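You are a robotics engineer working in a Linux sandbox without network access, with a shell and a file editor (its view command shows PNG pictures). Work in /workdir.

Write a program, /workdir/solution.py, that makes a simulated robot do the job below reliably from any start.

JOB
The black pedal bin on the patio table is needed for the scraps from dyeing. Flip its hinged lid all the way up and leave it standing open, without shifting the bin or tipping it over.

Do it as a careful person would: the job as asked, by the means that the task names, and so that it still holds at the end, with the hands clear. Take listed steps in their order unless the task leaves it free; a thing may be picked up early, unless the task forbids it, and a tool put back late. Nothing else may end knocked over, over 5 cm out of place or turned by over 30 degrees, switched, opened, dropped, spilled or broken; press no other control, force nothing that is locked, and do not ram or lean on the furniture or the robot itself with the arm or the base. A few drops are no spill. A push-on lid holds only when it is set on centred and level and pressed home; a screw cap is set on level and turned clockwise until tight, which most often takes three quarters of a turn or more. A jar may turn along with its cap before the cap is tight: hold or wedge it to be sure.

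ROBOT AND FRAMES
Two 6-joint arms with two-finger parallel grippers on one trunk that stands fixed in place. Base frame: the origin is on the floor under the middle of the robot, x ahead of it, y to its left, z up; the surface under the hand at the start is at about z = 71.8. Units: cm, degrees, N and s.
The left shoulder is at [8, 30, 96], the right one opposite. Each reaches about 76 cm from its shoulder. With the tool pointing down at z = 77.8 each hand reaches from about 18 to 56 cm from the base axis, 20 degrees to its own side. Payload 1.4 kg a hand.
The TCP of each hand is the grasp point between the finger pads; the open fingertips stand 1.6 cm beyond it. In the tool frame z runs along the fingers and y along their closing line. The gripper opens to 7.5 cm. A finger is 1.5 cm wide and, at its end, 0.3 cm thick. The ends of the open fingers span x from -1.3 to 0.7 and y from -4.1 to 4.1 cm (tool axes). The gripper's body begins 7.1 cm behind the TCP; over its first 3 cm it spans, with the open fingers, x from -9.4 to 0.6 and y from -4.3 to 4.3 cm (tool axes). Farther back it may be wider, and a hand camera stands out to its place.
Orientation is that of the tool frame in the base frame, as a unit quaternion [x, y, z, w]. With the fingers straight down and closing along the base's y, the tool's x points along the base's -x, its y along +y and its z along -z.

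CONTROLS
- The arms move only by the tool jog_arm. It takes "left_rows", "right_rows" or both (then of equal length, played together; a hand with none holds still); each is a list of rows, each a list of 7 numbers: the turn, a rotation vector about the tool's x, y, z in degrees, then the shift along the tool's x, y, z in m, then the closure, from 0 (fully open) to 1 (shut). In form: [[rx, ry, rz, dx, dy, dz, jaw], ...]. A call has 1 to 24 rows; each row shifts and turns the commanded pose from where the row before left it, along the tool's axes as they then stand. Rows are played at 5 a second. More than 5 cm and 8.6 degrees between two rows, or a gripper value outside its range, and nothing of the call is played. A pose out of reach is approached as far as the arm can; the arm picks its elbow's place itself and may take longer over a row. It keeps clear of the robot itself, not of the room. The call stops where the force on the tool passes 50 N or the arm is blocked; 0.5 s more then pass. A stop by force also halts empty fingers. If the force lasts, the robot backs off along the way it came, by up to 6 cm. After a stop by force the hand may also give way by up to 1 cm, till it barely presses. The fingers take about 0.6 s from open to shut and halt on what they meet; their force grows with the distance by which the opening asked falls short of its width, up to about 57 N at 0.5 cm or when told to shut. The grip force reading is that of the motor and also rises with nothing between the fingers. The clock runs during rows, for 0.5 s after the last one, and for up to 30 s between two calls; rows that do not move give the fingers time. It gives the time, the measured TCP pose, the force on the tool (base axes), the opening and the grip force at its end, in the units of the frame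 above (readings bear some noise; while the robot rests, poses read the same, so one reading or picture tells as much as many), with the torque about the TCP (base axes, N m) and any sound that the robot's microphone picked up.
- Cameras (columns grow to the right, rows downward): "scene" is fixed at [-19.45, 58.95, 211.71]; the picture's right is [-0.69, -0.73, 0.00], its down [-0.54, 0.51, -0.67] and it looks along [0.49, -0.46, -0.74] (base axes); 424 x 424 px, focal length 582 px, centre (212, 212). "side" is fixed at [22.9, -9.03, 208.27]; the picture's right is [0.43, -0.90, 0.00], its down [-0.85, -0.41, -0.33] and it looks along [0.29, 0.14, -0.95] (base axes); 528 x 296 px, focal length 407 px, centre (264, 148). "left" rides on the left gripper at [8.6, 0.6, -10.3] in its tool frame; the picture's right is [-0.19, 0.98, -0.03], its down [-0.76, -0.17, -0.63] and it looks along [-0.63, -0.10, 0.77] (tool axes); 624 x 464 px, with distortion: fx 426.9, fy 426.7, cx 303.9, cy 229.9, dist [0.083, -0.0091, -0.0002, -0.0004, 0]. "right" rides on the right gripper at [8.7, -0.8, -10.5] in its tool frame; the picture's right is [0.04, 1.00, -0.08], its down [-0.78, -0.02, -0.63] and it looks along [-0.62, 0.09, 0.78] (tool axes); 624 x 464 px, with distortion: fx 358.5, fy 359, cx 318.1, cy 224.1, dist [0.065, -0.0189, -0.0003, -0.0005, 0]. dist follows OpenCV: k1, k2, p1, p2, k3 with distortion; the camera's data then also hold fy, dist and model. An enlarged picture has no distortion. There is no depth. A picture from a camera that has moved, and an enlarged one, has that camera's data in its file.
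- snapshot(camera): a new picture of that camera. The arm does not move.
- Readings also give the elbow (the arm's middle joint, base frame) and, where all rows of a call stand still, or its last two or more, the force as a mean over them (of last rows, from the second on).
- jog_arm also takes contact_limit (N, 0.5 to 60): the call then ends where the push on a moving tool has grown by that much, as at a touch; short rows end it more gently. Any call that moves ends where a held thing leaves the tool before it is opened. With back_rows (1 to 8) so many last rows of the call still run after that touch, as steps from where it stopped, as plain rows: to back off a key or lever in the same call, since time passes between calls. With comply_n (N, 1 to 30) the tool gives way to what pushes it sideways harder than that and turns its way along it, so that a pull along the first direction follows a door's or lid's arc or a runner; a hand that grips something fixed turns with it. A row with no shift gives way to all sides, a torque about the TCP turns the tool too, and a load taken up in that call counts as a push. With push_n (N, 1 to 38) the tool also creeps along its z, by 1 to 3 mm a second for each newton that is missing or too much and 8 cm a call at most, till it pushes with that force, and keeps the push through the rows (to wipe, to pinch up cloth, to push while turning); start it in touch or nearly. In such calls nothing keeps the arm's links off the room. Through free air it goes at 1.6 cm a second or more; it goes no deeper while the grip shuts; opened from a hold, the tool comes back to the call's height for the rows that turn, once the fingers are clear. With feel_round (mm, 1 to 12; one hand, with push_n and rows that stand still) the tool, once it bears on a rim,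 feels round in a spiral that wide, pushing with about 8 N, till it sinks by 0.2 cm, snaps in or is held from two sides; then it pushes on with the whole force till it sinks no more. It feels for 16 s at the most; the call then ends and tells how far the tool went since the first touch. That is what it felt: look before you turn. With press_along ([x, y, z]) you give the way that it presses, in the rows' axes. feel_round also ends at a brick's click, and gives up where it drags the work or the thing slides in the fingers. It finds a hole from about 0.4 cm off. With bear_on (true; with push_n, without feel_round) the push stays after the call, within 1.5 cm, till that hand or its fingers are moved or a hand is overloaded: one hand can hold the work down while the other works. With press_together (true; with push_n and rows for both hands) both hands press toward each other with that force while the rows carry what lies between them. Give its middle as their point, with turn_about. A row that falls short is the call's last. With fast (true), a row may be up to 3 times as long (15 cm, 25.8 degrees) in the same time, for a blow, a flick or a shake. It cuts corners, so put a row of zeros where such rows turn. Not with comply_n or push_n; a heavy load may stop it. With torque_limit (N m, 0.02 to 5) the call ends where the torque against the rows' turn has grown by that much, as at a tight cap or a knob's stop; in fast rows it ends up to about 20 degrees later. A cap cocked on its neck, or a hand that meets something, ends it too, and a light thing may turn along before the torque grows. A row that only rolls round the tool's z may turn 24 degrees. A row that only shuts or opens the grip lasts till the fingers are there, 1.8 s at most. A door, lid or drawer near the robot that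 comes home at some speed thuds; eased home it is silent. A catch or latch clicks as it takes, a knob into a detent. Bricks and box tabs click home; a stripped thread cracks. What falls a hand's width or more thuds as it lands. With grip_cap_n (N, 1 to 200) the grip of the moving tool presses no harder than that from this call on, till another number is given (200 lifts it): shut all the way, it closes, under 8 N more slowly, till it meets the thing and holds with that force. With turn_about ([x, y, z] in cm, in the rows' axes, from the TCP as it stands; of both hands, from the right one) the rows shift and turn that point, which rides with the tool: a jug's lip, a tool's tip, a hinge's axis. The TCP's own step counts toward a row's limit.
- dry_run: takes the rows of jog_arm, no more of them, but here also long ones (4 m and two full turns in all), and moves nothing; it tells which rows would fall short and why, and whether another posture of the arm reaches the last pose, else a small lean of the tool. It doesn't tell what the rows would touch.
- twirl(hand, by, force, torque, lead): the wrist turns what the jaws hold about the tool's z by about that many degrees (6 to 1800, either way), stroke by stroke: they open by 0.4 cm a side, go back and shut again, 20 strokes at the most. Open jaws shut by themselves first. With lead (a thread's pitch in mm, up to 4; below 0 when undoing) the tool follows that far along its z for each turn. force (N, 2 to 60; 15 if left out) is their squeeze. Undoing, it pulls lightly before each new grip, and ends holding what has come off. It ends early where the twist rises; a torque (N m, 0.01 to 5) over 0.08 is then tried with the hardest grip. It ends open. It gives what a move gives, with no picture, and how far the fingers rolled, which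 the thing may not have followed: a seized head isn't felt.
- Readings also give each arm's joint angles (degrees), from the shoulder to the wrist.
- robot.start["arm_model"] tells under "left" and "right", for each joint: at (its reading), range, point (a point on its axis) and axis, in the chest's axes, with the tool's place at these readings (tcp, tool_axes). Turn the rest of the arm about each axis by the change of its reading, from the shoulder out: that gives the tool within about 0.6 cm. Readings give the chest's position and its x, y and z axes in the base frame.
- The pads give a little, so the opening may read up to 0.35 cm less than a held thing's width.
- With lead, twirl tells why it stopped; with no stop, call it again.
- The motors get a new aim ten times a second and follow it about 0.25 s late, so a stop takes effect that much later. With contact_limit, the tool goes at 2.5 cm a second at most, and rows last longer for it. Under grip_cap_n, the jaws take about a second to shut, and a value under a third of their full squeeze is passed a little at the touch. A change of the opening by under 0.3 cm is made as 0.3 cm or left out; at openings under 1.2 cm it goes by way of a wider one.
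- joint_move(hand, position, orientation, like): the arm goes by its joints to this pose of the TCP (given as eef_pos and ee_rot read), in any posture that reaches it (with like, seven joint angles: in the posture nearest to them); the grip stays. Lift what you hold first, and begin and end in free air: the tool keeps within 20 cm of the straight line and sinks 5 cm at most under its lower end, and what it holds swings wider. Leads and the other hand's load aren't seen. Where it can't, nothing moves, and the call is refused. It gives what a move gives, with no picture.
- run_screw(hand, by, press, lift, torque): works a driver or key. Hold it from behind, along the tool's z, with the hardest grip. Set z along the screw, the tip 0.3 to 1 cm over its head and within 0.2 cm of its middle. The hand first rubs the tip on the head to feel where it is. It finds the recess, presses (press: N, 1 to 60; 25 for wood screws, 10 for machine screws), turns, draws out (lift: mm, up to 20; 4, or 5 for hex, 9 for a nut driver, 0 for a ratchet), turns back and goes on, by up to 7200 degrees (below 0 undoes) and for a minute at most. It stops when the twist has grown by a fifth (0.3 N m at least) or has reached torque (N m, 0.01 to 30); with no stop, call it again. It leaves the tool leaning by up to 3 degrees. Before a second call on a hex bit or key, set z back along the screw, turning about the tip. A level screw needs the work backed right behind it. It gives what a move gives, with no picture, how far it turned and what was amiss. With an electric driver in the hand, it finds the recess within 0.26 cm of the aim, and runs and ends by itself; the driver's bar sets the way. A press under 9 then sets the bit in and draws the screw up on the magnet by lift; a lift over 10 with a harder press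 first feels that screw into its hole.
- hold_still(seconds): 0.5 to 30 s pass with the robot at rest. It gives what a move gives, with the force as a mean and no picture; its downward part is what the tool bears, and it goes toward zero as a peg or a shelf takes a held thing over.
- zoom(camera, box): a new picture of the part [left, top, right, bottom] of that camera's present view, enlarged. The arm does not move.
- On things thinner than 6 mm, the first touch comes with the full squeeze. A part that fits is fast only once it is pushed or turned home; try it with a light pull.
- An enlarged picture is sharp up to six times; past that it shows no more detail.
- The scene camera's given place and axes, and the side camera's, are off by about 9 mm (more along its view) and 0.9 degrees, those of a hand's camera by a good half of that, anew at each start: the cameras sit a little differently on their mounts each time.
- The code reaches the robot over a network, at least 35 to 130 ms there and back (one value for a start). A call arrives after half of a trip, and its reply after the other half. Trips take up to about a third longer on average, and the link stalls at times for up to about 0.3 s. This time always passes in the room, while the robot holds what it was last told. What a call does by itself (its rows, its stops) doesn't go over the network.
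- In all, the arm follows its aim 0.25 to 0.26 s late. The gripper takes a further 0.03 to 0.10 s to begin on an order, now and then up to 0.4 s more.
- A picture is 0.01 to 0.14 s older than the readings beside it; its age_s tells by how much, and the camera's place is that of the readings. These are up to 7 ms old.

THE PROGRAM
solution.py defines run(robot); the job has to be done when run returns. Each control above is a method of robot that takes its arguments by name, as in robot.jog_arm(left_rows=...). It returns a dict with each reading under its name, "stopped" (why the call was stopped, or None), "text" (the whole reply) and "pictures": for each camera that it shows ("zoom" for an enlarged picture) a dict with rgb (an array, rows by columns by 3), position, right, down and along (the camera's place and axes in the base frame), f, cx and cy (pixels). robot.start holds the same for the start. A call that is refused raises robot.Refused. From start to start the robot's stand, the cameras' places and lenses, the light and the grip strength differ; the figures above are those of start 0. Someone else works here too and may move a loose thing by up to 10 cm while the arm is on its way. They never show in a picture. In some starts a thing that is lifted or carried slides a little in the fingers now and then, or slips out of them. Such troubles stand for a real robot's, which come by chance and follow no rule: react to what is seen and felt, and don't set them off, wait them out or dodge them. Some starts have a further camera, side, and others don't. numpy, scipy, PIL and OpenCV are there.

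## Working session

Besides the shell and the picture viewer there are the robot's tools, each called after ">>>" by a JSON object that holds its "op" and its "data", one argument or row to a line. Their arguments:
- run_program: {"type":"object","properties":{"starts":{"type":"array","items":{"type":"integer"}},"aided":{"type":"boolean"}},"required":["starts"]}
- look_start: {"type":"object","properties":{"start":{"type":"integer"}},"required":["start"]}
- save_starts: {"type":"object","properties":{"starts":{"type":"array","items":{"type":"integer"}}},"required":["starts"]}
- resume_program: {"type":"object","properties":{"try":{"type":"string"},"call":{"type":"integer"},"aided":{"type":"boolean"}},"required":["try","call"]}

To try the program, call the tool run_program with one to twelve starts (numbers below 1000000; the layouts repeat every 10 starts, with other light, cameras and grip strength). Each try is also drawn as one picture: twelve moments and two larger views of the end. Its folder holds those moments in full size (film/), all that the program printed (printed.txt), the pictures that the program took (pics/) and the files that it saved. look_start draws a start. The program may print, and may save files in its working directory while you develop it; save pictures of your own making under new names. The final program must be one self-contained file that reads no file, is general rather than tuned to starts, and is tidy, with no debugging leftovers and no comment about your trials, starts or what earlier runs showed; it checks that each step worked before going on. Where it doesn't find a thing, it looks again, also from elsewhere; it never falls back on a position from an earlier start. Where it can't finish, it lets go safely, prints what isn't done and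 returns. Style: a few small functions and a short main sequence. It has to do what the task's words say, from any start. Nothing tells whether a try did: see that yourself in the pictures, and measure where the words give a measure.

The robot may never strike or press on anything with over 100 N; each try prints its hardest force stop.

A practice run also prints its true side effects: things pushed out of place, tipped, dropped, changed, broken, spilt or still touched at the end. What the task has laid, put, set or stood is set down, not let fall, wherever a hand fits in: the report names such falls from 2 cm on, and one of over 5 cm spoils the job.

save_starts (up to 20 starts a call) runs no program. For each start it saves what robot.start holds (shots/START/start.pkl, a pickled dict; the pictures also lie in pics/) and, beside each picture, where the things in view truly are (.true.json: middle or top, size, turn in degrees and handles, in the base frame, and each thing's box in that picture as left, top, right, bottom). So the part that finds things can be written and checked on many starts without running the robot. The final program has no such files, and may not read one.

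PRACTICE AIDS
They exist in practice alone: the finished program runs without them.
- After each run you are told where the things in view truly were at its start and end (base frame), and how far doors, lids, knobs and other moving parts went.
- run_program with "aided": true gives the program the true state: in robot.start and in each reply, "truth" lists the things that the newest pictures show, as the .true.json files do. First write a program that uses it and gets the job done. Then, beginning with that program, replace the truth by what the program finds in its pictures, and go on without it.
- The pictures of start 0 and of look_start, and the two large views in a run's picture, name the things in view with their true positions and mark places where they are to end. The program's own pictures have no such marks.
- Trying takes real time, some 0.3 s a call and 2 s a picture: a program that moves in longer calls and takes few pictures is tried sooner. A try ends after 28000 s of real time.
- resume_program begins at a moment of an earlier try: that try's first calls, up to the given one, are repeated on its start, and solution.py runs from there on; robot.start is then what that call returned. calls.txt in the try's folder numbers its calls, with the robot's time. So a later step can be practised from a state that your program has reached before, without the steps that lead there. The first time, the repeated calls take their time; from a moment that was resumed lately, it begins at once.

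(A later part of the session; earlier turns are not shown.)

>>> {"op": "run_program", "data": {
  "starts": [31470,52681,73902,14123,25344,46565,67786,88907,109128,230349,451565,672787]
}}

```text
start 31470: the program ran to its end; ended at 65 s after 45 calls; force stops 0; side effects: none; picture: runs/016_start31470/film.png
truly, at the start (base frame, cm): pedal bin lid middle [55.2, 7.5, 108.1], turned to -0.0 degrees (shut 0.0, open 94.0); yellow nozzle cap middle [47.0, 44.8, 83.4], turned -81.0 degrees; large white rubber band middle [36.0, 39.0, 71.9], its own corners [[33.6, 41.3, 71.9], [35.9, 36.0, 71.9], [38.9, 37.0, 71.9], [35.9, 42.1, 71.9]], 100% lying open; yellow dye bottle middle [47.0, 44.8, 77.3], turned -81.0 degrees; purple nozzle cap middle [49.1, 51.7, 83.4], turned 25.0 degrees; large white rubber band middle [33.9, 46.8, 71.9], its own corners [[31.3, 44.8, 71.9], [37.1, 45.4, 71.9], [35.7, 49.0, 71.9], [31.5, 48.6, 71.9]], 100% lying open; purple dye bottle middle [49.1, 51.7, 77.3], turned 25.0 degrees; large white rubber band middle [42.4, 50.4, 71.9], its own corners [[41.9, 53.5, 71.9], [39.2, 49.1, 71.9], [42.4, 47.3, 71.9], [46.0, 51.5, 71.9]], 100% lying open; pedal bin middle [55.2, 7.6, 89.0], turned -1.0 degrees; pedal middle [54.9, -7.4, 75.7], turned to -0.0 degrees (shut 0.0, open 6.0); funnel middle [39.3, 62.3, 78.0], turned 25.0 degrees; white nozzle cap middle [56.9, 62.1, 83.4], turned -127.0 degrees; empty squeeze bottle middle [56.9, 62.1, 77.3], turned -127.0 degrees; torn card hang tab middle [75.2, -42.5, 72.7], its own corners [[72.8, -38.6, 72.3], [71.6, -44.3, 72.3], [78.0, -47.9, 72.0], [79.5, -40.4, 72.0]], 100% lying open
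truly, at the end (base frame, cm): pedal bin lid middle [55.6, 22.4, 119.2], turned to 94.0 degrees (shut 0.0, open 94.0); yellow nozzle cap middle [47.0, 44.8, 83.4], turned -81.0 degrees; purple nozzle cap middle [49.1, 51.7, 83.4], turned 25.0 degrees; large white rubber band middle [36.0, 39.0, 71.9], its own corners [[33.6, 41.3, 71.9], [35.9, 36.0, 71.9], [38.9, 37.0, 71.9], [35.9, 42.1, 71.9]], 100% lying open; yellow dye bottle middle [47.0, 44.8, 77.3], turned -81.0 degrees; large white rubber band middle [33.9, 46.8, 71.9], its own corners [[31.3, 44.8, 71.9], [37.1, 45.4, 71.9], [35.7, 49.0, 71.9], [31.5, 48.6, 71.9]], 100% lying open
truly, parts that move: pedal bin lid turns from 0 (shut) to 94 (open) degrees: -0 at the start, -0 to 94 on the way, 94 at the end; pedal turns from 0 (shut) to 6 (open) degrees: -0 at the start, -0 to -0 on the way, -0 at the end
Done: the lid stands at 94.7 degrees, the bin moved 0.01 cm.

start 52681: the program ran to its end; ended at 64 s after 45 calls; force stops 0; side effects: none; picture: runs/016_start52681/film.png
truly, at the start (base frame, cm): pedal bin lid middle [50.2, 3.2, 107.7], turned to -0.0 degrees (shut 0.0, open 94.0); yellow nozzle cap middle [40.5, 40.1, 83.0], turned -79.0 degrees; yellow dye bottle middle [40.5, 40.1, 76.8], turned -79.0 degrees; large white rubber band middle [29.8, 34.0, 71.4], its own corners [[27.2, 36.1, 71.4], [29.8, 30.9, 71.4], [32.7, 32.0, 71.4], [29.6, 37.0, 71.4]], 100% lying open; purple dye bottle middle [42.6, 49.5, 76.8], turned 12.0 degrees; large white rubber band middle [35.6, 45.5, 71.4], its own corners [[35.0, 48.7, 71.4], [32.5, 44.1, 71.4], [35.8, 42.5, 71.4], [39.3, 46.8, 71.4]], 100% lying open; large white rubber band middle [27.3, 41.6, 71.4],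 its own corners [[24.8, 39.6, 71.4], [30.5, 40.4, 71.4], [29.0, 43.9, 71.4], [24.9, 43.3, 71.4]], 100% lying open; pedal middle [50.5, -11.7, 75.2], turned to -0.0 degrees (shut 0.0, open 6.0); funnel middle [32.9, 55.7, 77.6], turned -3.0 degrees; pedal bin middle [50.2, 3.3, 88.6], turned 1.0 degrees; white nozzle cap middle [48.0, 59.4, 83.0], turned -57.0 degrees; empty squeeze bottle middle [48.0, 59.4, 76.8], turned -57.0 degrees; torn card hang tab middle [72.1, -46.0, 72.3], its own corners [[69.5, -42.2, 71.8], [68.6, -47.9, 71.8], [75.2, -51.2, 71.6], [76.3, -43.7, 71.6]], 100% lying open
truly, at the end (base frame, cm): pedal bin lid middle [49.9, 18.1, 118.7], turned to 94.0 degrees (shut 0.0, open 94.0); yellow nozzle cap middle [40.5, 40.1, 83.0], turned -79.0 degrees; yellow dye bottle middle [40.5, 40.1, 76.8], turned -79.0 degrees; large white rubber band middle [29.8, 34.0, 71.4], its own corners [[27.2, 36.1, 71.4], [29.8, 30.9, 71.4], [32.7, 32.0, 71.4], [29.6, 37.0, 71.4]], 100% lying open; large white rubber band middle [27.3, 41.6, 71.4], its own corners [[24.8, 39.6, 71.4], [30.5, 40.4, 71.4], [29.0, 43.9, 71.4], [24.9, 43.3, 71.4]], 100% lying open; large white rubber band middle [35.6, 45.5, 71.4], its own corners [[35.0, 48.7, 71.4], [32.5, 44.1, 71.4], [35.8, 42.5, 71.4], [39.3, 46.8, 71.4]], 100% lying open; funnel middle [32.9, 55.7, 77.6], turned -3.0 degrees
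truly, parts that move: pedal bin lid turns from 0 (shut) to 94 (open) degrees: -0 at the start, -0 to 94 on the way, 94 at the end; pedal turns from 0 (shut) to 6 (open) degrees: -0 at the start, -0 to -0 on the way, -0 at the end
Done: the lid stands at 94.9 degrees, the bin moved 0.01 cm.

start 73902: the program ran to its end; ended at 70 s after 49 calls; force stops 0; side effects: none; picture: runs/016_start73902/film.png
truly, at the start (base frame, cm): pedal bin lid middle [53.9, 3.1, 108.9], turned to -0.0 degrees (shut 0.0, open 94.0); large white rubber band middle [37.8, 36.4, 72.7], its own corners [[35.6, 38.8, 72.7], [37.5, 33.3, 72.7], [40.5, 34.0, 72.7], [38.1, 39.4, 72.7]], 100% lying open; yellow dye bottle middle [49.4, 41.0, 78.1], turned -87.0 degrees; large white rubber band middle [36.5, 44.3, 72.7], its own corners [[33.7, 42.6, 72.7], [39.5, 42.6, 72.7], [38.5, 46.3, 72.7], [34.3, 46.3, 72.7]], 100% lying open; large white rubber band middle [45.3, 47.0, 72.7], its own corners [[45.1, 50.2, 72.7], [42.0, 46.1, 72.7], [45.0, 44.0, 72.7], [49.0, 47.8, 72.7]], 100% lying open; purple nozzle cap middle [59.3, 43.7, 84.3], turned 29.0 degrees; pedal middle [52.1, -11.7, 76.5], turned to -0.0 degrees (shut 0.0, open 6.0); purple dye bottle middle [59.3, 43.7, 78.1], turned 29.0 degrees; funnel middle [41.9, 59.0, 78.9], turned 3.0 degrees; pedal bin middle [53.9, 3.2, 89.9], turned -7.0 degrees; white nozzle cap middle [61.2, 58.6, 84.3], turned -66.0 degrees; empty squeeze bottle middle [61.2, 58.6, 78.1], turned -66.0 degrees; torn card hang tab middle [68.8, -48.6, 73.6], its own corners [[66.8, -44.5, 73.1], [65.1, -50.1, 73.1], [71.1, -54.3, 72.9], [73.3, -47.0, 72.9]], 100% lying open
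truly, at the end (base frame, cm): pedal bin lid middle [55.7, 17.9, 120.0], turned to 94.0 degrees (shut 0.0, open 94.0); yellow nozzle cap middle [49.4, 41.0, 84.3], turned -87.0 degrees; large white rubber band middle [37.8, 36.4, 72.7], its own corners [[35.6, 38.8, 72.7], [37.5, 33.3, 72.7], [40.5, 34.0, 72.7], [38.1, 39.4, 72.7]], 100% lying open; yellow dye bottle middle [49.4, 41.0, 78.1], turned -87.0 degrees; large white rubber band middle [36.5, 44.3, 72.7], its own corners [[33.7, 42.6, 72.7], [39.5, 42.6, 72.7], [38.5, 46.3, 72.7], [34.3, 46.3, 72.7]], 100% lying open; purple nozzle cap middle [59.3, 43.7, 84.3], turned 29.0 degrees
truly, parts that move: pedal bin lid turns from 0 (shut) to 94 (open) degrees: -0 at the start, -0 to 94 on the way, 94 at the end; pedal turns from 0 (shut) to 6 (open) degrees: -0 at the start, -0 to -0 on the way, -0 at the end
Done: the lid stands at 94.7 degrees, the bin moved 0.01 cm.

start 14123: the program ran to its end; ended at 67 s after 45 calls; force stops 0; side effects: none; picture: runs/016_start14123/film.png
truly, at the start (base frame, cm): pedal bin lid middle [54.5, 5.2, 108.5], turned to -0.0 degrees (shut 0.0, open 94.0); yellow nozzle cap middle [42.8, 41.6, 83.8], turned -76.0 degrees; yellow dye bottle middle [42.8, 41.6, 77.7], turned -76.0 degrees; large white rubber band middle [32.4, 34.8, 72.3], its own corners [[29.7, 36.8, 72.3], [32.6, 31.8, 72.3], [35.4, 33.0, 72.3], [32.0, 37.9, 72.3]], 100% lying open; large white rubber band middle [29.5, 42.3, 72.3], its own corners [[27.1, 40.2, 72.3], [32.8, 41.3, 72.3], [31.1, 44.8, 72.3], [27.0, 43.9, 72.3]], 100% lying open; purple nozzle cap middle [48.9, 50.8, 83.8], turned -7.0 degrees; large white rubber band middle [37.6, 46.7, 72.3],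 its own corners [[36.8, 49.8, 72.3], [34.6, 45.1, 72.3], [38.0, 43.7, 72.3], [41.2, 48.2, 72.3]], 100% lying open; purple dye bottle middle [48.9, 50.8, 77.7], turned -7.0 degrees; pedal middle [55.6, -9.6, 76.1], turned to -0.0 degrees (shut 0.0, open 6.0); pedal bin middle [54.5, 5.3, 89.4], turned 4.0 degrees; white nozzle cap middle [49.7, 58.5, 83.8], turned -28.0 degrees; funnel middle [33.6, 57.5, 78.4], turned 6.0 degrees; empty squeeze bottle middle [49.7, 58.5, 77.7], turned -28.0 degrees; torn card hang tab middle [79.1, -42.6, 73.2], its own corners [[76.3, -39.0, 72.7], [75.7, -44.8, 72.7], [82.4, -47.7, 72.4], [83.2, -40.2, 72.4]], 100% lying open
truly, at the end (base frame, cm): pedal bin lid middle [53.4, 20.1, 119.6], turned to 94.0 degrees (shut 0.0, open 94.0); yellow nozzle cap middle [42.8, 41.6, 83.8], turned -76.0 degrees; yellow dye bottle middle [42.8, 41.6, 77.7], turned -76.0 degrees; large white rubber band middle [32.4, 34.8, 72.3], its own corners [[29.7, 36.8, 72.3], [32.6, 31.8, 72.3], [35.4, 33.0, 72.3], [32.0, 37.9, 72.3]], 100% lying open; purple nozzle cap middle [48.9, 50.8, 83.8], turned -7.0 degrees; large white rubber band middle [29.5, 42.3, 72.3], its own corners [[27.1, 40.2, 72.3], [32.8, 41.3, 72.3], [31.1, 44.8, 72.3], [27.0, 43.9, 72.3]], 100% lying open
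truly, parts that move: pedal bin lid turns from 0 (shut) to 94 (open) degrees: -0 at the start, -0 to 94 on the way, 94 at the end; pedal turns from 0 (shut) to 6 (open) degrees: -0 at the start, -0 to -0 on the way, -0 at the end
Done: the lid stands at 94.5 degrees, the bin moved 0.01 cm.

start 25344: the program ran to its end; ended at 66 s after 45 calls; force stops 0; side effects: none; picture: runs/016_start25344/film.png
truly, at the start (base frame, cm): pedal bin lid middle [57.3, 9.2, 109.1], turned to -0.0 degrees (shut 0.0, open 94.0); yellow nozzle cap middle [47.5, 46.1, 84.4], turned -79.0 degrees; large white rubber band middle [36.7, 39.9, 72.8], its own corners [[34.2, 42.0, 72.8], [36.8, 36.8, 72.8], [39.7, 38.0, 72.8], [36.5, 42.9, 72.8]], 100% lying open; yellow dye bottle middle [47.5, 46.1, 78.2], turned -79.0 degrees; large white rubber band middle [34.3, 47.5, 72.8], its own corners [[31.7, 45.5, 72.8], [37.5, 46.3, 72.8], [36.0, 49.9, 72.8], [31.8, 49.2, 72.8]], 100% lying open; purple nozzle cap middle [53.2, 50.7, 84.4], turned -16.0 degrees; purple dye bottle middle [53.2, 50.7, 78.2], turned -16.0 degrees; pedal bin middle [57.3, 9.3, 90.0], turned 1.0 degrees; pedal middle [57.6, -5.7, 76.6], turned to -0.0 degrees (shut 0.0, open 6.0); white nozzle cap middle [53.9, 59.5, 84.4], turned -45.0 degrees; empty squeeze bottle middle [53.9, 59.5, 78.2], turned -45.0 degrees; funnel middle [38.9, 63.9, 79.0], turned 28.0 degrees; torn card hang tab middle [79.3, -39.9, 73.7], its own corners [[76.7, -36.2, 73.2], [75.8, -41.9, 73.2], [82.4, -45.2, 73.0], [83.5, -37.7, 73.0]], 100% lying open
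truly, at the end (base frame, cm): pedal bin lid middle [56.9, 24.1, 120.1], turned to 94.0 degrees (shut 0.0, open 94.0); yellow nozzle cap middle [47.5, 46.1, 84.4], turned -79.0 degrees; large white rubber band middle [36.7, 39.9, 72.8], its own corners [[34.2, 42.0, 72.8], [36.8, 36.8, 72.8], [39.7, 38.0, 72.8], [36.5, 42.9, 72.8]], 100% lying open; purple nozzle cap middle [53.2, 50.7, 84.4], turned -16.0 degrees; yellow dye bottle middle [47.5, 46.1, 78.2], turned -79.0 degrees; large white rubber band middle [34.3, 47.5, 72.8], its own corners [[31.7, 45.5, 72.8], [37.5, 46.3, 72.8], [36.0, 49.9, 72.8], [31.8, 49.2, 72.8]], 100% lying open
truly, parts that move: pedal bin lid turns from 0 (shut) to 94 (open) degrees: -0 at the start, -0 to 94 on the way, 94 at the end; pedal turns from 0 (shut) to 6 (open) degrees: -0 at the start, -0 to -0 on the way, -0 at the end
Done: the lid stands at 94.6 degrees, the bin moved 0.01 cm.

start 46565: the program ran to its end; ended at 69 s after 47 calls; force stops 0; side effects: none; picture: runs/016_start46565/film.png
truly, at the start (base frame, cm): pedal bin lid middle [59.4, 9.0, 109.0], turned to -0.0 degrees (shut 0.0, open 94.0); large white rubber band middle [39.7, 40.3, 72.7], its own corners [[37.3, 42.5, 72.7], [39.7, 37.2, 72.7], [42.6, 38.2, 72.7], [39.6, 43.3, 72.7]], 100% lying open; yellow nozzle cap middle [50.7, 46.1, 84.3], turned -80.0 degrees; yellow dye bottle middle [50.7, 46.1, 78.1], turned -80.0 degrees; large white rubber band middle [37.5, 48.0, 72.7], its own corners [[34.9, 46.0, 72.7], [40.7, 46.7, 72.7], [39.3, 50.2, 72.7], [35.1, 49.7, 72.7]], 100% lying open; large white rubber band middle [45.9, 51.7, 72.7], its own corners [[45.4, 54.8, 72.7], [42.8, 50.4, 72.7], [46.0, 48.6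, 72.7], [49.6, 52.8, 72.7]], 100% lying open; pedal bin middle [59.4, 9.1, 89.9], turned 0.0 degrees; purple nozzle cap middle [60.4, 51.5, 84.3], turned 21.0 degrees; purple dye bottle middle [60.4, 51.5, 78.1], turned 21.0 degrees; pedal middle [59.3, -5.9, 76.5], turned to -0.0 degrees (shut 0.0, open 6.0); funnel middle [41.3, 63.2, 78.9], turned 10.0 degrees; white nozzle cap middle [53.4, 62.8, 84.3], turned -130.0 degrees; empty squeeze bottle middle [53.4, 62.8, 78.1], turned -130.0 degrees; torn card hang tab middle [80.0, -40.8, 73.6], its own corners [[77.5, -36.9, 73.1], [76.4, -42.6, 73.1], [82.9, -46.1, 72.9], [84.3, -38.6, 72.9]], 100% lying open
truly, at the end (base frame, cm): pedal bin lid middle [59.5, 23.9, 120.0], turned to 94.0 degrees (shut 0.0, open 94.0); yellow nozzle cap middle [50.7, 46.1, 84.3], turned -80.0 degrees; large white rubber band middle [39.7, 40.3, 72.7], its own corners [[37.3, 42.5, 72.7], [39.7, 37.2, 72.7], [42.6, 38.2, 72.7], [39.6, 43.3, 72.7]], 100% lying open; large white rubber band middle [37.5, 48.0, 72.7], its own corners [[34.9, 46.0, 72.7], [40.7, 46.7, 72.7], [39.3, 50.2, 72.7], [35.1, 49.7, 72.7]], 100% lying open; yellow dye bottle middle [50.7, 46.1, 78.1], turned -80.0 degrees
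truly, parts that move: pedal bin lid turns from 0 (shut) to 94 (open) degrees: -0 at the start, -0 to 94 on the way, 94 at the end; pedal turns from 0 (shut) to 6 (open) degrees: -0 at the start, -0 to -0 on the way, -0 at the end
Done: the lid stands at 94.8 degrees, the bin moved 0.01 cm.

start 67786: the program ran to its end; ended at 65 s after 45 calls; force stops 0; side effects: none; picture: runs/016_start67786/film.png
truly, at the start (base frame, cm): pedal bin lid middle [58.5, 11.8, 107.8], turned to -0.0 degrees (shut 0.0, open 94.0); large white rubber band middle [35.6, 40.7, 71.6], its own corners [[32.9, 42.6, 71.6], [35.9, 37.6, 71.6], [38.7, 39.0, 71.6], [35.1, 43.7, 71.6]], 100% lying open; yellow dye bottle middle [45.8, 47.7, 76.9], turned -74.0 degrees; large white rubber band middle [32.5, 48.1, 71.6], its own corners [[30.1, 45.9, 71.6], [35.8, 47.2, 71.6], [34.0, 50.6, 71.6], [29.9, 49.6, 71.6]], 100% lying open; pedal bin middle [58.5, 11.9, 88.7], turned 6.0 degrees; large white rubber band middle [40.5, 52.7, 71.6], its own corners [[39.6, 55.8, 71.6], [37.5, 51.1, 71.6], [40.9, 49.7, 71.6], [44.0, 54.3, 71.6]], 100% lying open; purple dye bottle middle [51.2, 53.6, 76.9], turned 21.0 degrees; pedal middle [60.1, -3.1, 75.4], turned to -0.0 degrees (shut 0.0, open 6.0); funnel middle [34.6, 63.7, 77.7], turned 16.0 degrees; white nozzle cap middle [45.5, 68.1, 83.1], turned -137.0 degrees; empty squeeze bottle middle [45.5, 68.1, 76.9], turned -137.0 degrees
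truly, at the end (base frame, cm): pedal bin lid middle [57.0, 26.6, 118.8], turned to 94.0 degrees (shut 0.0, open 94.0); yellow nozzle cap middle [45.8, 47.7, 83.1], turned -74.0 degrees; large white rubber band middle [35.6, 40.7, 71.6], its own corners [[32.9, 42.6, 71.6], [35.9, 37.6, 71.6], [38.7, 39.0, 71.6], [35.1, 43.7, 71.6]], 100% lying open; yellow dye bottle middle [45.8, 47.7, 76.9], turned -74.0 degrees; purple nozzle cap middle [51.2, 53.6, 83.1], turned 21.0 degrees; large white rubber band middle [32.5, 48.1, 71.6], its own corners [[30.1, 45.9, 71.6], [35.8, 47.2, 71.6], [34.0, 50.6, 71.6], [29.9, 49.6, 71.6]], 100% lying open
truly, parts that move: pedal bin lid turns from 0 (shut) to 94 (open) degrees: -0 at the start, -0 to 94 on the way, 94 at the end; pedal turns from 0 (shut) to 6 (open) degrees: -0 at the start, -0 to -0 on the way, -0 at the end
Done: the lid stands at 93.6 degrees, the bin moved 0.02 cm.

start 88907: the program ran to its end; ended at 48 s after 29 calls; force stops 0; side effects: none; picture: runs/016_start88907/film.png
truly, at the start (base frame, cm): pedal bin lid middle [50.7, 10.9, 108.4], turned to -0.0 degrees (shut 0.0, open 94.0); yellow dye bottle middle [40.4, 47.7, 77.5], turned -78.0 degrees; large white rubber band middle [29.7, 41.4, 72.1], its own corners [[27.1, 43.5, 72.1], [29.8, 38.3, 72.1], [32.7, 39.5, 72.1], [29.5, 44.4, 72.1]], 100% lying open; pedal bin middle [50.7, 11.0, 89.3], turned 2.0 degrees; purple nozzle cap middle [50.8, 54.9, 83.7], turned -4.0 degrees; purple dye bottle middle [50.8, 54.9, 77.5], turned -4.0 degrees; pedal middle [51.2, -3.9, 75.9], turned to -0.0 degrees (shut 0.0, open 6.0); funnel middle [30.3, 64.4, 78.3], turned 12.0 degrees; white nozzle cap middle [41.0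, 67.9, 83.7], turned -86.0 degrees; torn card hang tab middle [73.4, -37.8, 73.0], its own corners [[70.7, -34.1, 72.5], [69.9, -39.9, 72.5], [76.5, -43.1, 72.3], [77.6, -35.5, 72.3]], 100% lying open; empty squeeze bottle middle [41.0, 67.9, 77.5], turned -86.0 degrees; pink nozzle cap middle [83.3, -38.2, 83.7], turned -88.0 degrees
truly, at the end (base frame, cm): pedal bin lid middle [50.3, 26.1, 119.4], turned to 94.0 degrees (shut 0.0, open 94.0); large white rubber band middle [29.7, 41.4, 72.1], its own corners [[27.1, 43.5, 72.1], [29.8, 38.3, 72.1], [32.7, 39.5, 72.1], [29.5, 44.4, 72.1]], 100% lying open; purple nozzle cap middle [50.8, 54.9, 83.7], turned -4.0 degrees; pedal bin middle [50.1, 11.3, 89.3], turned -1.0 degrees
truly, parts that move: pedal bin lid turns from 0 (shut) to 94 (open) degrees: -0 at the start, -0 to 94 on the way, 94 at the end; pedal turns from 0 (shut) to 6 (open) degrees: -0 at the start, -0 to -0 on the way, -0 at the end
Done: the lid stands at 90.6 degrees, the bin moved 0.59 cm.

start 109128: the program ran to its end; ended at 69 s after 49 calls; force stops 0; side effects: none; picture: runs/016_start109128/film.png
truly, at the start (base frame, cm): pedal bin lid middle [50.3, 0.9, 108.7], turned to -0.0 degrees (shut 0.0, open 94.0); yellow nozzle cap middle [43.2, 38.4, 84.0], turned -83.0 degrees; yellow dye bottle middle [43.2, 38.4, 77.8], turned -83.0 degrees; large white rubber band middle [32.1, 33.0, 72.5], its own corners [[29.7, 35.3, 72.5], [31.9, 29.9, 72.5], [34.9, 30.8, 72.5], [32.1, 36.0, 72.5]], 100% lying open; purple nozzle cap middle [46.4, 46.8, 84.0], turned 8.0 degrees; purple dye bottle middle [46.4, 46.8, 77.8], turned 8.0 degrees; large white rubber band middle [38.8, 44.1, 72.5], its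 own corners [[38.3, 47.3, 72.5], [35.5, 43.0, 72.5], [38.7, 41.1, 72.5], [42.5, 45.2, 72.5]], 100% lying open; large white rubber band middle [30.2, 40.8, 72.5], its own corners [[27.5, 38.9, 72.5], [33.3, 39.4, 72.5], [32.0, 43.0, 72.5], [27.9, 42.7, 72.5]], 100% lying open; pedal middle [49.6, -14.0, 76.3], turned to -0.0 degrees (shut 0.0, open 6.0); white nozzle cap middle [48.0, 53.6, 84.0], turned -48.0 degrees; empty squeeze bottle middle [48.0, 53.6, 77.8], turned -48.0 degrees; funnel middle [37.3, 55.3, 78.6], turned 28.0 degrees; pedal bin middle [50.3, 1.0, 89.6], turned -3.0 degrees; torn card hang tab middle [68.8, -49.7, 73.3], its own corners [[66.5, -45.7, 72.9], [65.1, -51.4, 72.9], [71.5, -55.1, 72.6], [73.1, -47.7, 72.6]], 100% lying open; pink nozzle cap middle [78.7, -50.9, 84.0], turned -93.0 degrees
truly, at the end (base frame, cm): pedal bin lid middle [51.1, 15.8, 119.7], turned to 94.0 degrees (shut 0.0, open 94.0); yellow dye bottle middle [43.2, 38.4, 77.8], turned -83.0 degrees; large white rubber band middle [32.1, 33.0, 72.5], its own corners [[29.7, 35.3, 72.5], [31.9, 29.9, 72.5], [34.9, 30.8, 72.5], [32.1, 36.0, 72.5]], 100% lying open; large white rubber band middle [30.2, 40.8, 72.5], its own corners [[27.5, 38.9, 72.5], [33.3, 39.4, 72.5], [32.0, 43.0, 72.5], [27.9, 42.7, 72.5]], 100% lying open; white nozzle cap middle [48.0, 53.6, 84.0], turned -48.0 degrees; purple dye bottle middle [46.4, 46.8, 77.8], turned 8.0 degrees; large white rubber band middle [38.8, 44.1, 72.5], its own corners [[38.3, 47.3, 72.5], [35.5, 43.0, 72.5], [38.7, 41.1, 72.5], [42.5, 45.2, 72.5]], 100% lying open; funnel middle [37.3, 55.3, 78.6], turned 28.0 degrees
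truly, parts that move: pedal bin lid turns from 0 (shut) to 94 (open) degrees: -0 at the start, -0 to 94 on the way, 94 at the end; pedal turns from 0 (shut) to 6 (open) degrees: -0 at the start, -0 to -0 on the way, -0 at the end
Done: the lid stands at 94.2 degrees, the bin moved 0.01 cm.

start 230349: the program ran to its end; ended at 68 s after 47 calls; force stops 0; side effects: none; picture: runs/016_start230349/film.png
truly, at the start (base frame, cm): pedal bin lid middle [51.1, 6.3, 108.1], turned to -0.0 degrees (shut 0.0, open 94.0); yellow nozzle cap middle [43.8, 43.8, 83.5], turned -83.0 degrees; yellow dye bottle middle [43.8, 43.8, 77.3], turned -83.0 degrees; large white rubber band middle [30.7, 46.1, 71.9], its own corners [[28.0, 44.2, 71.9], [33.8, 44.7, 71.9], [32.5, 48.3, 71.9], [28.4, 47.9, 71.9]], 100% lying open; large white rubber band middle [39.3, 49.5, 71.9], its own corners [[38.8, 52.7, 71.9], [36.0, 48.3, 71.9], [39.2, 46.4, 71.9], [42.9, 50.5, 71.9]], 100% lying open; pedal middle [50.5, -8.6, 75.7], turned to -0.0 degrees (shut 0.0, open 6.0); pedal bin middle [51.1, 6.4, 89.0], turned -3.0 degrees; purple nozzle cap middle [53.7, 56.5, 83.5], turned -19.0 degrees; purple dye bottle middle [53.7, 56.5, 77.3], turned -19.0 degrees; funnel middle [37.4, 60.5, 78.0], turned -16.0 degrees; white nozzle cap middle [49.6, 62.1, 83.5], turned -102.0 degrees; empty squeeze bottle middle [49.6, 62.1, 77.3], turned -102.0 degrees; torn card hang tab middle [70.0, -44.1, 72.8], its own corners [[67.6, -40.2, 72.3], [66.3, -45.9, 72.3], [72.7, -49.6, 72.0], [74.3, -42.1, 72.0]], 100% lying open; pink nozzle cap middle [79.8, -45.3, 83.5], turned -93.0 degrees; pink dye bottle middle [79.9, -45.3, 77.3], turned -93.0 degrees
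truly, at the end (base frame, cm): pedal bin lid middle [51.8, 21.2, 119.2], turned to 94.0 degrees (shut 0.0, open 94.0); yellow nozzle cap middle [43.8, 43.8, 83.5], turned -83.0 degrees; yellow dye bottle middle [43.8, 43.8, 77.3], turned -83.0 degrees; large white rubber band middle [30.7, 46.1, 71.9], its own corners [[28.0, 44.2, 71.9], [33.8, 44.7, 71.9], [32.5, 48.3, 71.9], [28.4, 47.9, 71.9]], 100% lying open
truly, parts that move: pedal bin lid turns from 0 (shut) to 94 (open) degrees: -0 at the start, -0 to 94 on the way, 94 at the end; pedal turns from 0 (shut) to 6 (open) degrees: -0 at the start, -0 to -0 on the way, -0 at the end
Done: the lid stands at 94.9 degrees, the bin moved 0.00 cm.

start 451565: the program ran to its end; ended at 70 s after 49 calls; force stops 0; side effects: none; picture: runs/016_start451565/film.png
truly, at the start (base frame, cm): pedal bin lid middle [59.4, 9.0, 109.0], turned to -0.0 degrees (shut 0.0, open 94.0); large white rubber band middle [39.7, 40.3, 72.7], its own corners [[37.3, 42.5, 72.7], [39.7, 37.2, 72.7], [42.6, 38.2, 72.7], [39.6, 43.3, 72.7]], 100% lying open; yellow nozzle cap middle [50.7, 46.1, 84.3], turned -80.0 degrees; yellow dye bottle middle [50.7, 46.1, 78.1], turned -80.0 degrees; large white rubber band middle [37.5, 48.0, 72.7], its own corners [[34.9, 46.0, 72.7], [40.7, 46.7, 72.7], [39.3, 50.2, 72.7], [35.1, 49.7, 72.7]], 100% lying open; large white rubber band middle [45.9, 51.7, 72.7], its own corners [[45.4, 54.8, 72.7], [42.8, 50.4, 72.7], [46.0, 48.6, 72.7], [49.6, 52.8, 72.7]], 100% lying open; pedal bin middle [59.4, 9.1, 89.9], turned 0.0 degrees; purple nozzle cap middle [60.4, 51.5, 84.3], turned 21.0 degrees; purple dye bottle middle [60.4, 51.5, 78.1], turned 21.0 degrees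; pedal middle [59.3, -5.9, 76.5], turned to -0.0 degrees (shut 0.0, open 6.0); funnel middle [41.3, 63.2, 78.9], turned 10.0 degrees; white nozzle cap middle [53.4, 62.8, 84.3], turned -130.0 degrees; empty squeeze bottle middle [53.4, 62.8, 78.1], turned -130.0 degrees; torn card hang tab middle [80.0, -40.8, 73.6], its own corners [[77.5, -36.9, 73.1], [76.4, -42.6, 73.1], [82.9, -46.1, 72.9], [84.3, -38.6, 72.9]], 100% lying open
truly, at the end (base frame, cm): pedal bin lid middle [59.6, 23.9, 120.0], turned to 94.0 degrees (shut 0.0, open 94.0); yellow nozzle cap middle [50.7, 46.1, 84.3], turned -80.0 degrees; large white rubber band middle [39.7, 40.3, 72.7], its own corners [[37.3, 42.5, 72.7], [39.7, 37.2, 72.7], [42.6, 38.2, 72.7], [39.6, 43.3, 72.7]], 100% lying open; large white rubber band middle [37.5, 48.0, 72.7], its own corners [[34.9, 46.0, 72.7], [40.7, 46.7, 72.7], [39.3, 50.2, 72.7], [35.1, 49.7, 72.7]], 100% lying open; yellow dye bottle middle [50.7, 46.1, 78.1], turned -80.0 degrees
truly, parts that move: pedal bin lid turns from 0 (shut) to 94 (open) degrees: -0 at the start, -0 to 94 on the way, 94 at the end; pedal turns from 0 (shut) to 6 (open) degrees: -0 at the start, -0 to -0 on the way, -0 at the end
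Done: the lid stands at 93.5 degrees, the bin moved 0.06 cm.

start 672787: the program ran to its end; ended at 68 s after 45 calls; force stops 0; side effects: none; picture: runs/016_start672787/film.png
truly, at the start (base frame, cm): pedal bin lid middle [50.7, 10.9, 108.4], turned to -0.0 degrees (shut 0.0, open 94.0); yellow dye bottle middle [40.4, 47.7, 77.5], turned -78.0 degrees; large white rubber band middle [29.7, 41.4, 72.1], its own corners [[27.1, 43.5, 72.1], [29.8, 38.3, 72.1], [32.7, 39.5, 72.1], [29.5, 44.4, 72.1]], 100% lying open; pedal bin middle [50.7, 11.0, 89.3], turned 2.0 degrees; purple nozzle cap middle [50.8, 54.9, 83.7], turned -4.0 degrees; large white rubber band middle [35.4, 53.0, 72.1], its own corners [[34.7, 56.2, 72.1], [32.3, 51.6, 72.1], [35.6, 50.0, 72.1], [39.0, 54.4, 72.1]], 100% lying open; purple dye bottle middle [50.8, 54.9, 77.5], turned -4.0 degrees; pedal middle [51.2, -3.9, 75.9], turned to -0.0 degrees (shut 0.0, open 6.0); funnel middle [30.3, 64.4, 78.3], turned 12.0 degrees; white nozzle cap middle [41.0, 67.9, 83.7], turned -86.0 degrees; torn card hang tab middle [73.4, -37.8, 73.0], its own corners [[70.7, -34.1, 72.5], [69.9, -39.9, 72.5], [76.5, -43.1, 72.3], [77.6, -35.5, 72.3]], 100% lying open; empty squeeze bottle middle [41.0, 67.9, 77.5], turned -86.0 degrees; pink nozzle cap middle [83.3, -38.2, 83.7], turned -88.0 degrees
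truly, at the end (base frame, cm): pedal bin lid middle [50.1, 25.8, 119.4], turned to 94.0 degrees (shut 0.0, open 94.0); yellow dye bottle middle [40.4, 47.7, 77.5], turned -78.0 degrees; large white rubber band middle [29.7, 41.4, 72.1], its own corners [[27.1, 43.5, 72.1], [29.8, 38.3, 72.1], [32.7, 39.5, 72.1], [29.5, 44.4, 72.1]], 100% lying open; purple nozzle cap middle [50.8, 54.9, 83.7], turned -4.0 degrees; pedal bin middle [50.7, 11.1, 89.3], turned 2.0 degrees
truly, parts that move: pedal bin lid turns from 0 (shut) to 94 (open) degrees: -0 at the start, -0 to 94 on the way, 94 at the end; pedal turns from 0 (shut) to 6 (open) degrees: -0 at the start, -0 to -0 on the way, -0 at the end
Done: the lid stands at 93.8 degrees, the bin moved 0.00 cm.
```

```bash
cd /workdir; cmp solution.py dev/master.py && echo same; grep -n "open(\|pickle\|truth" solution.py; grep -c "" solution.py
```

```text
same
494
```

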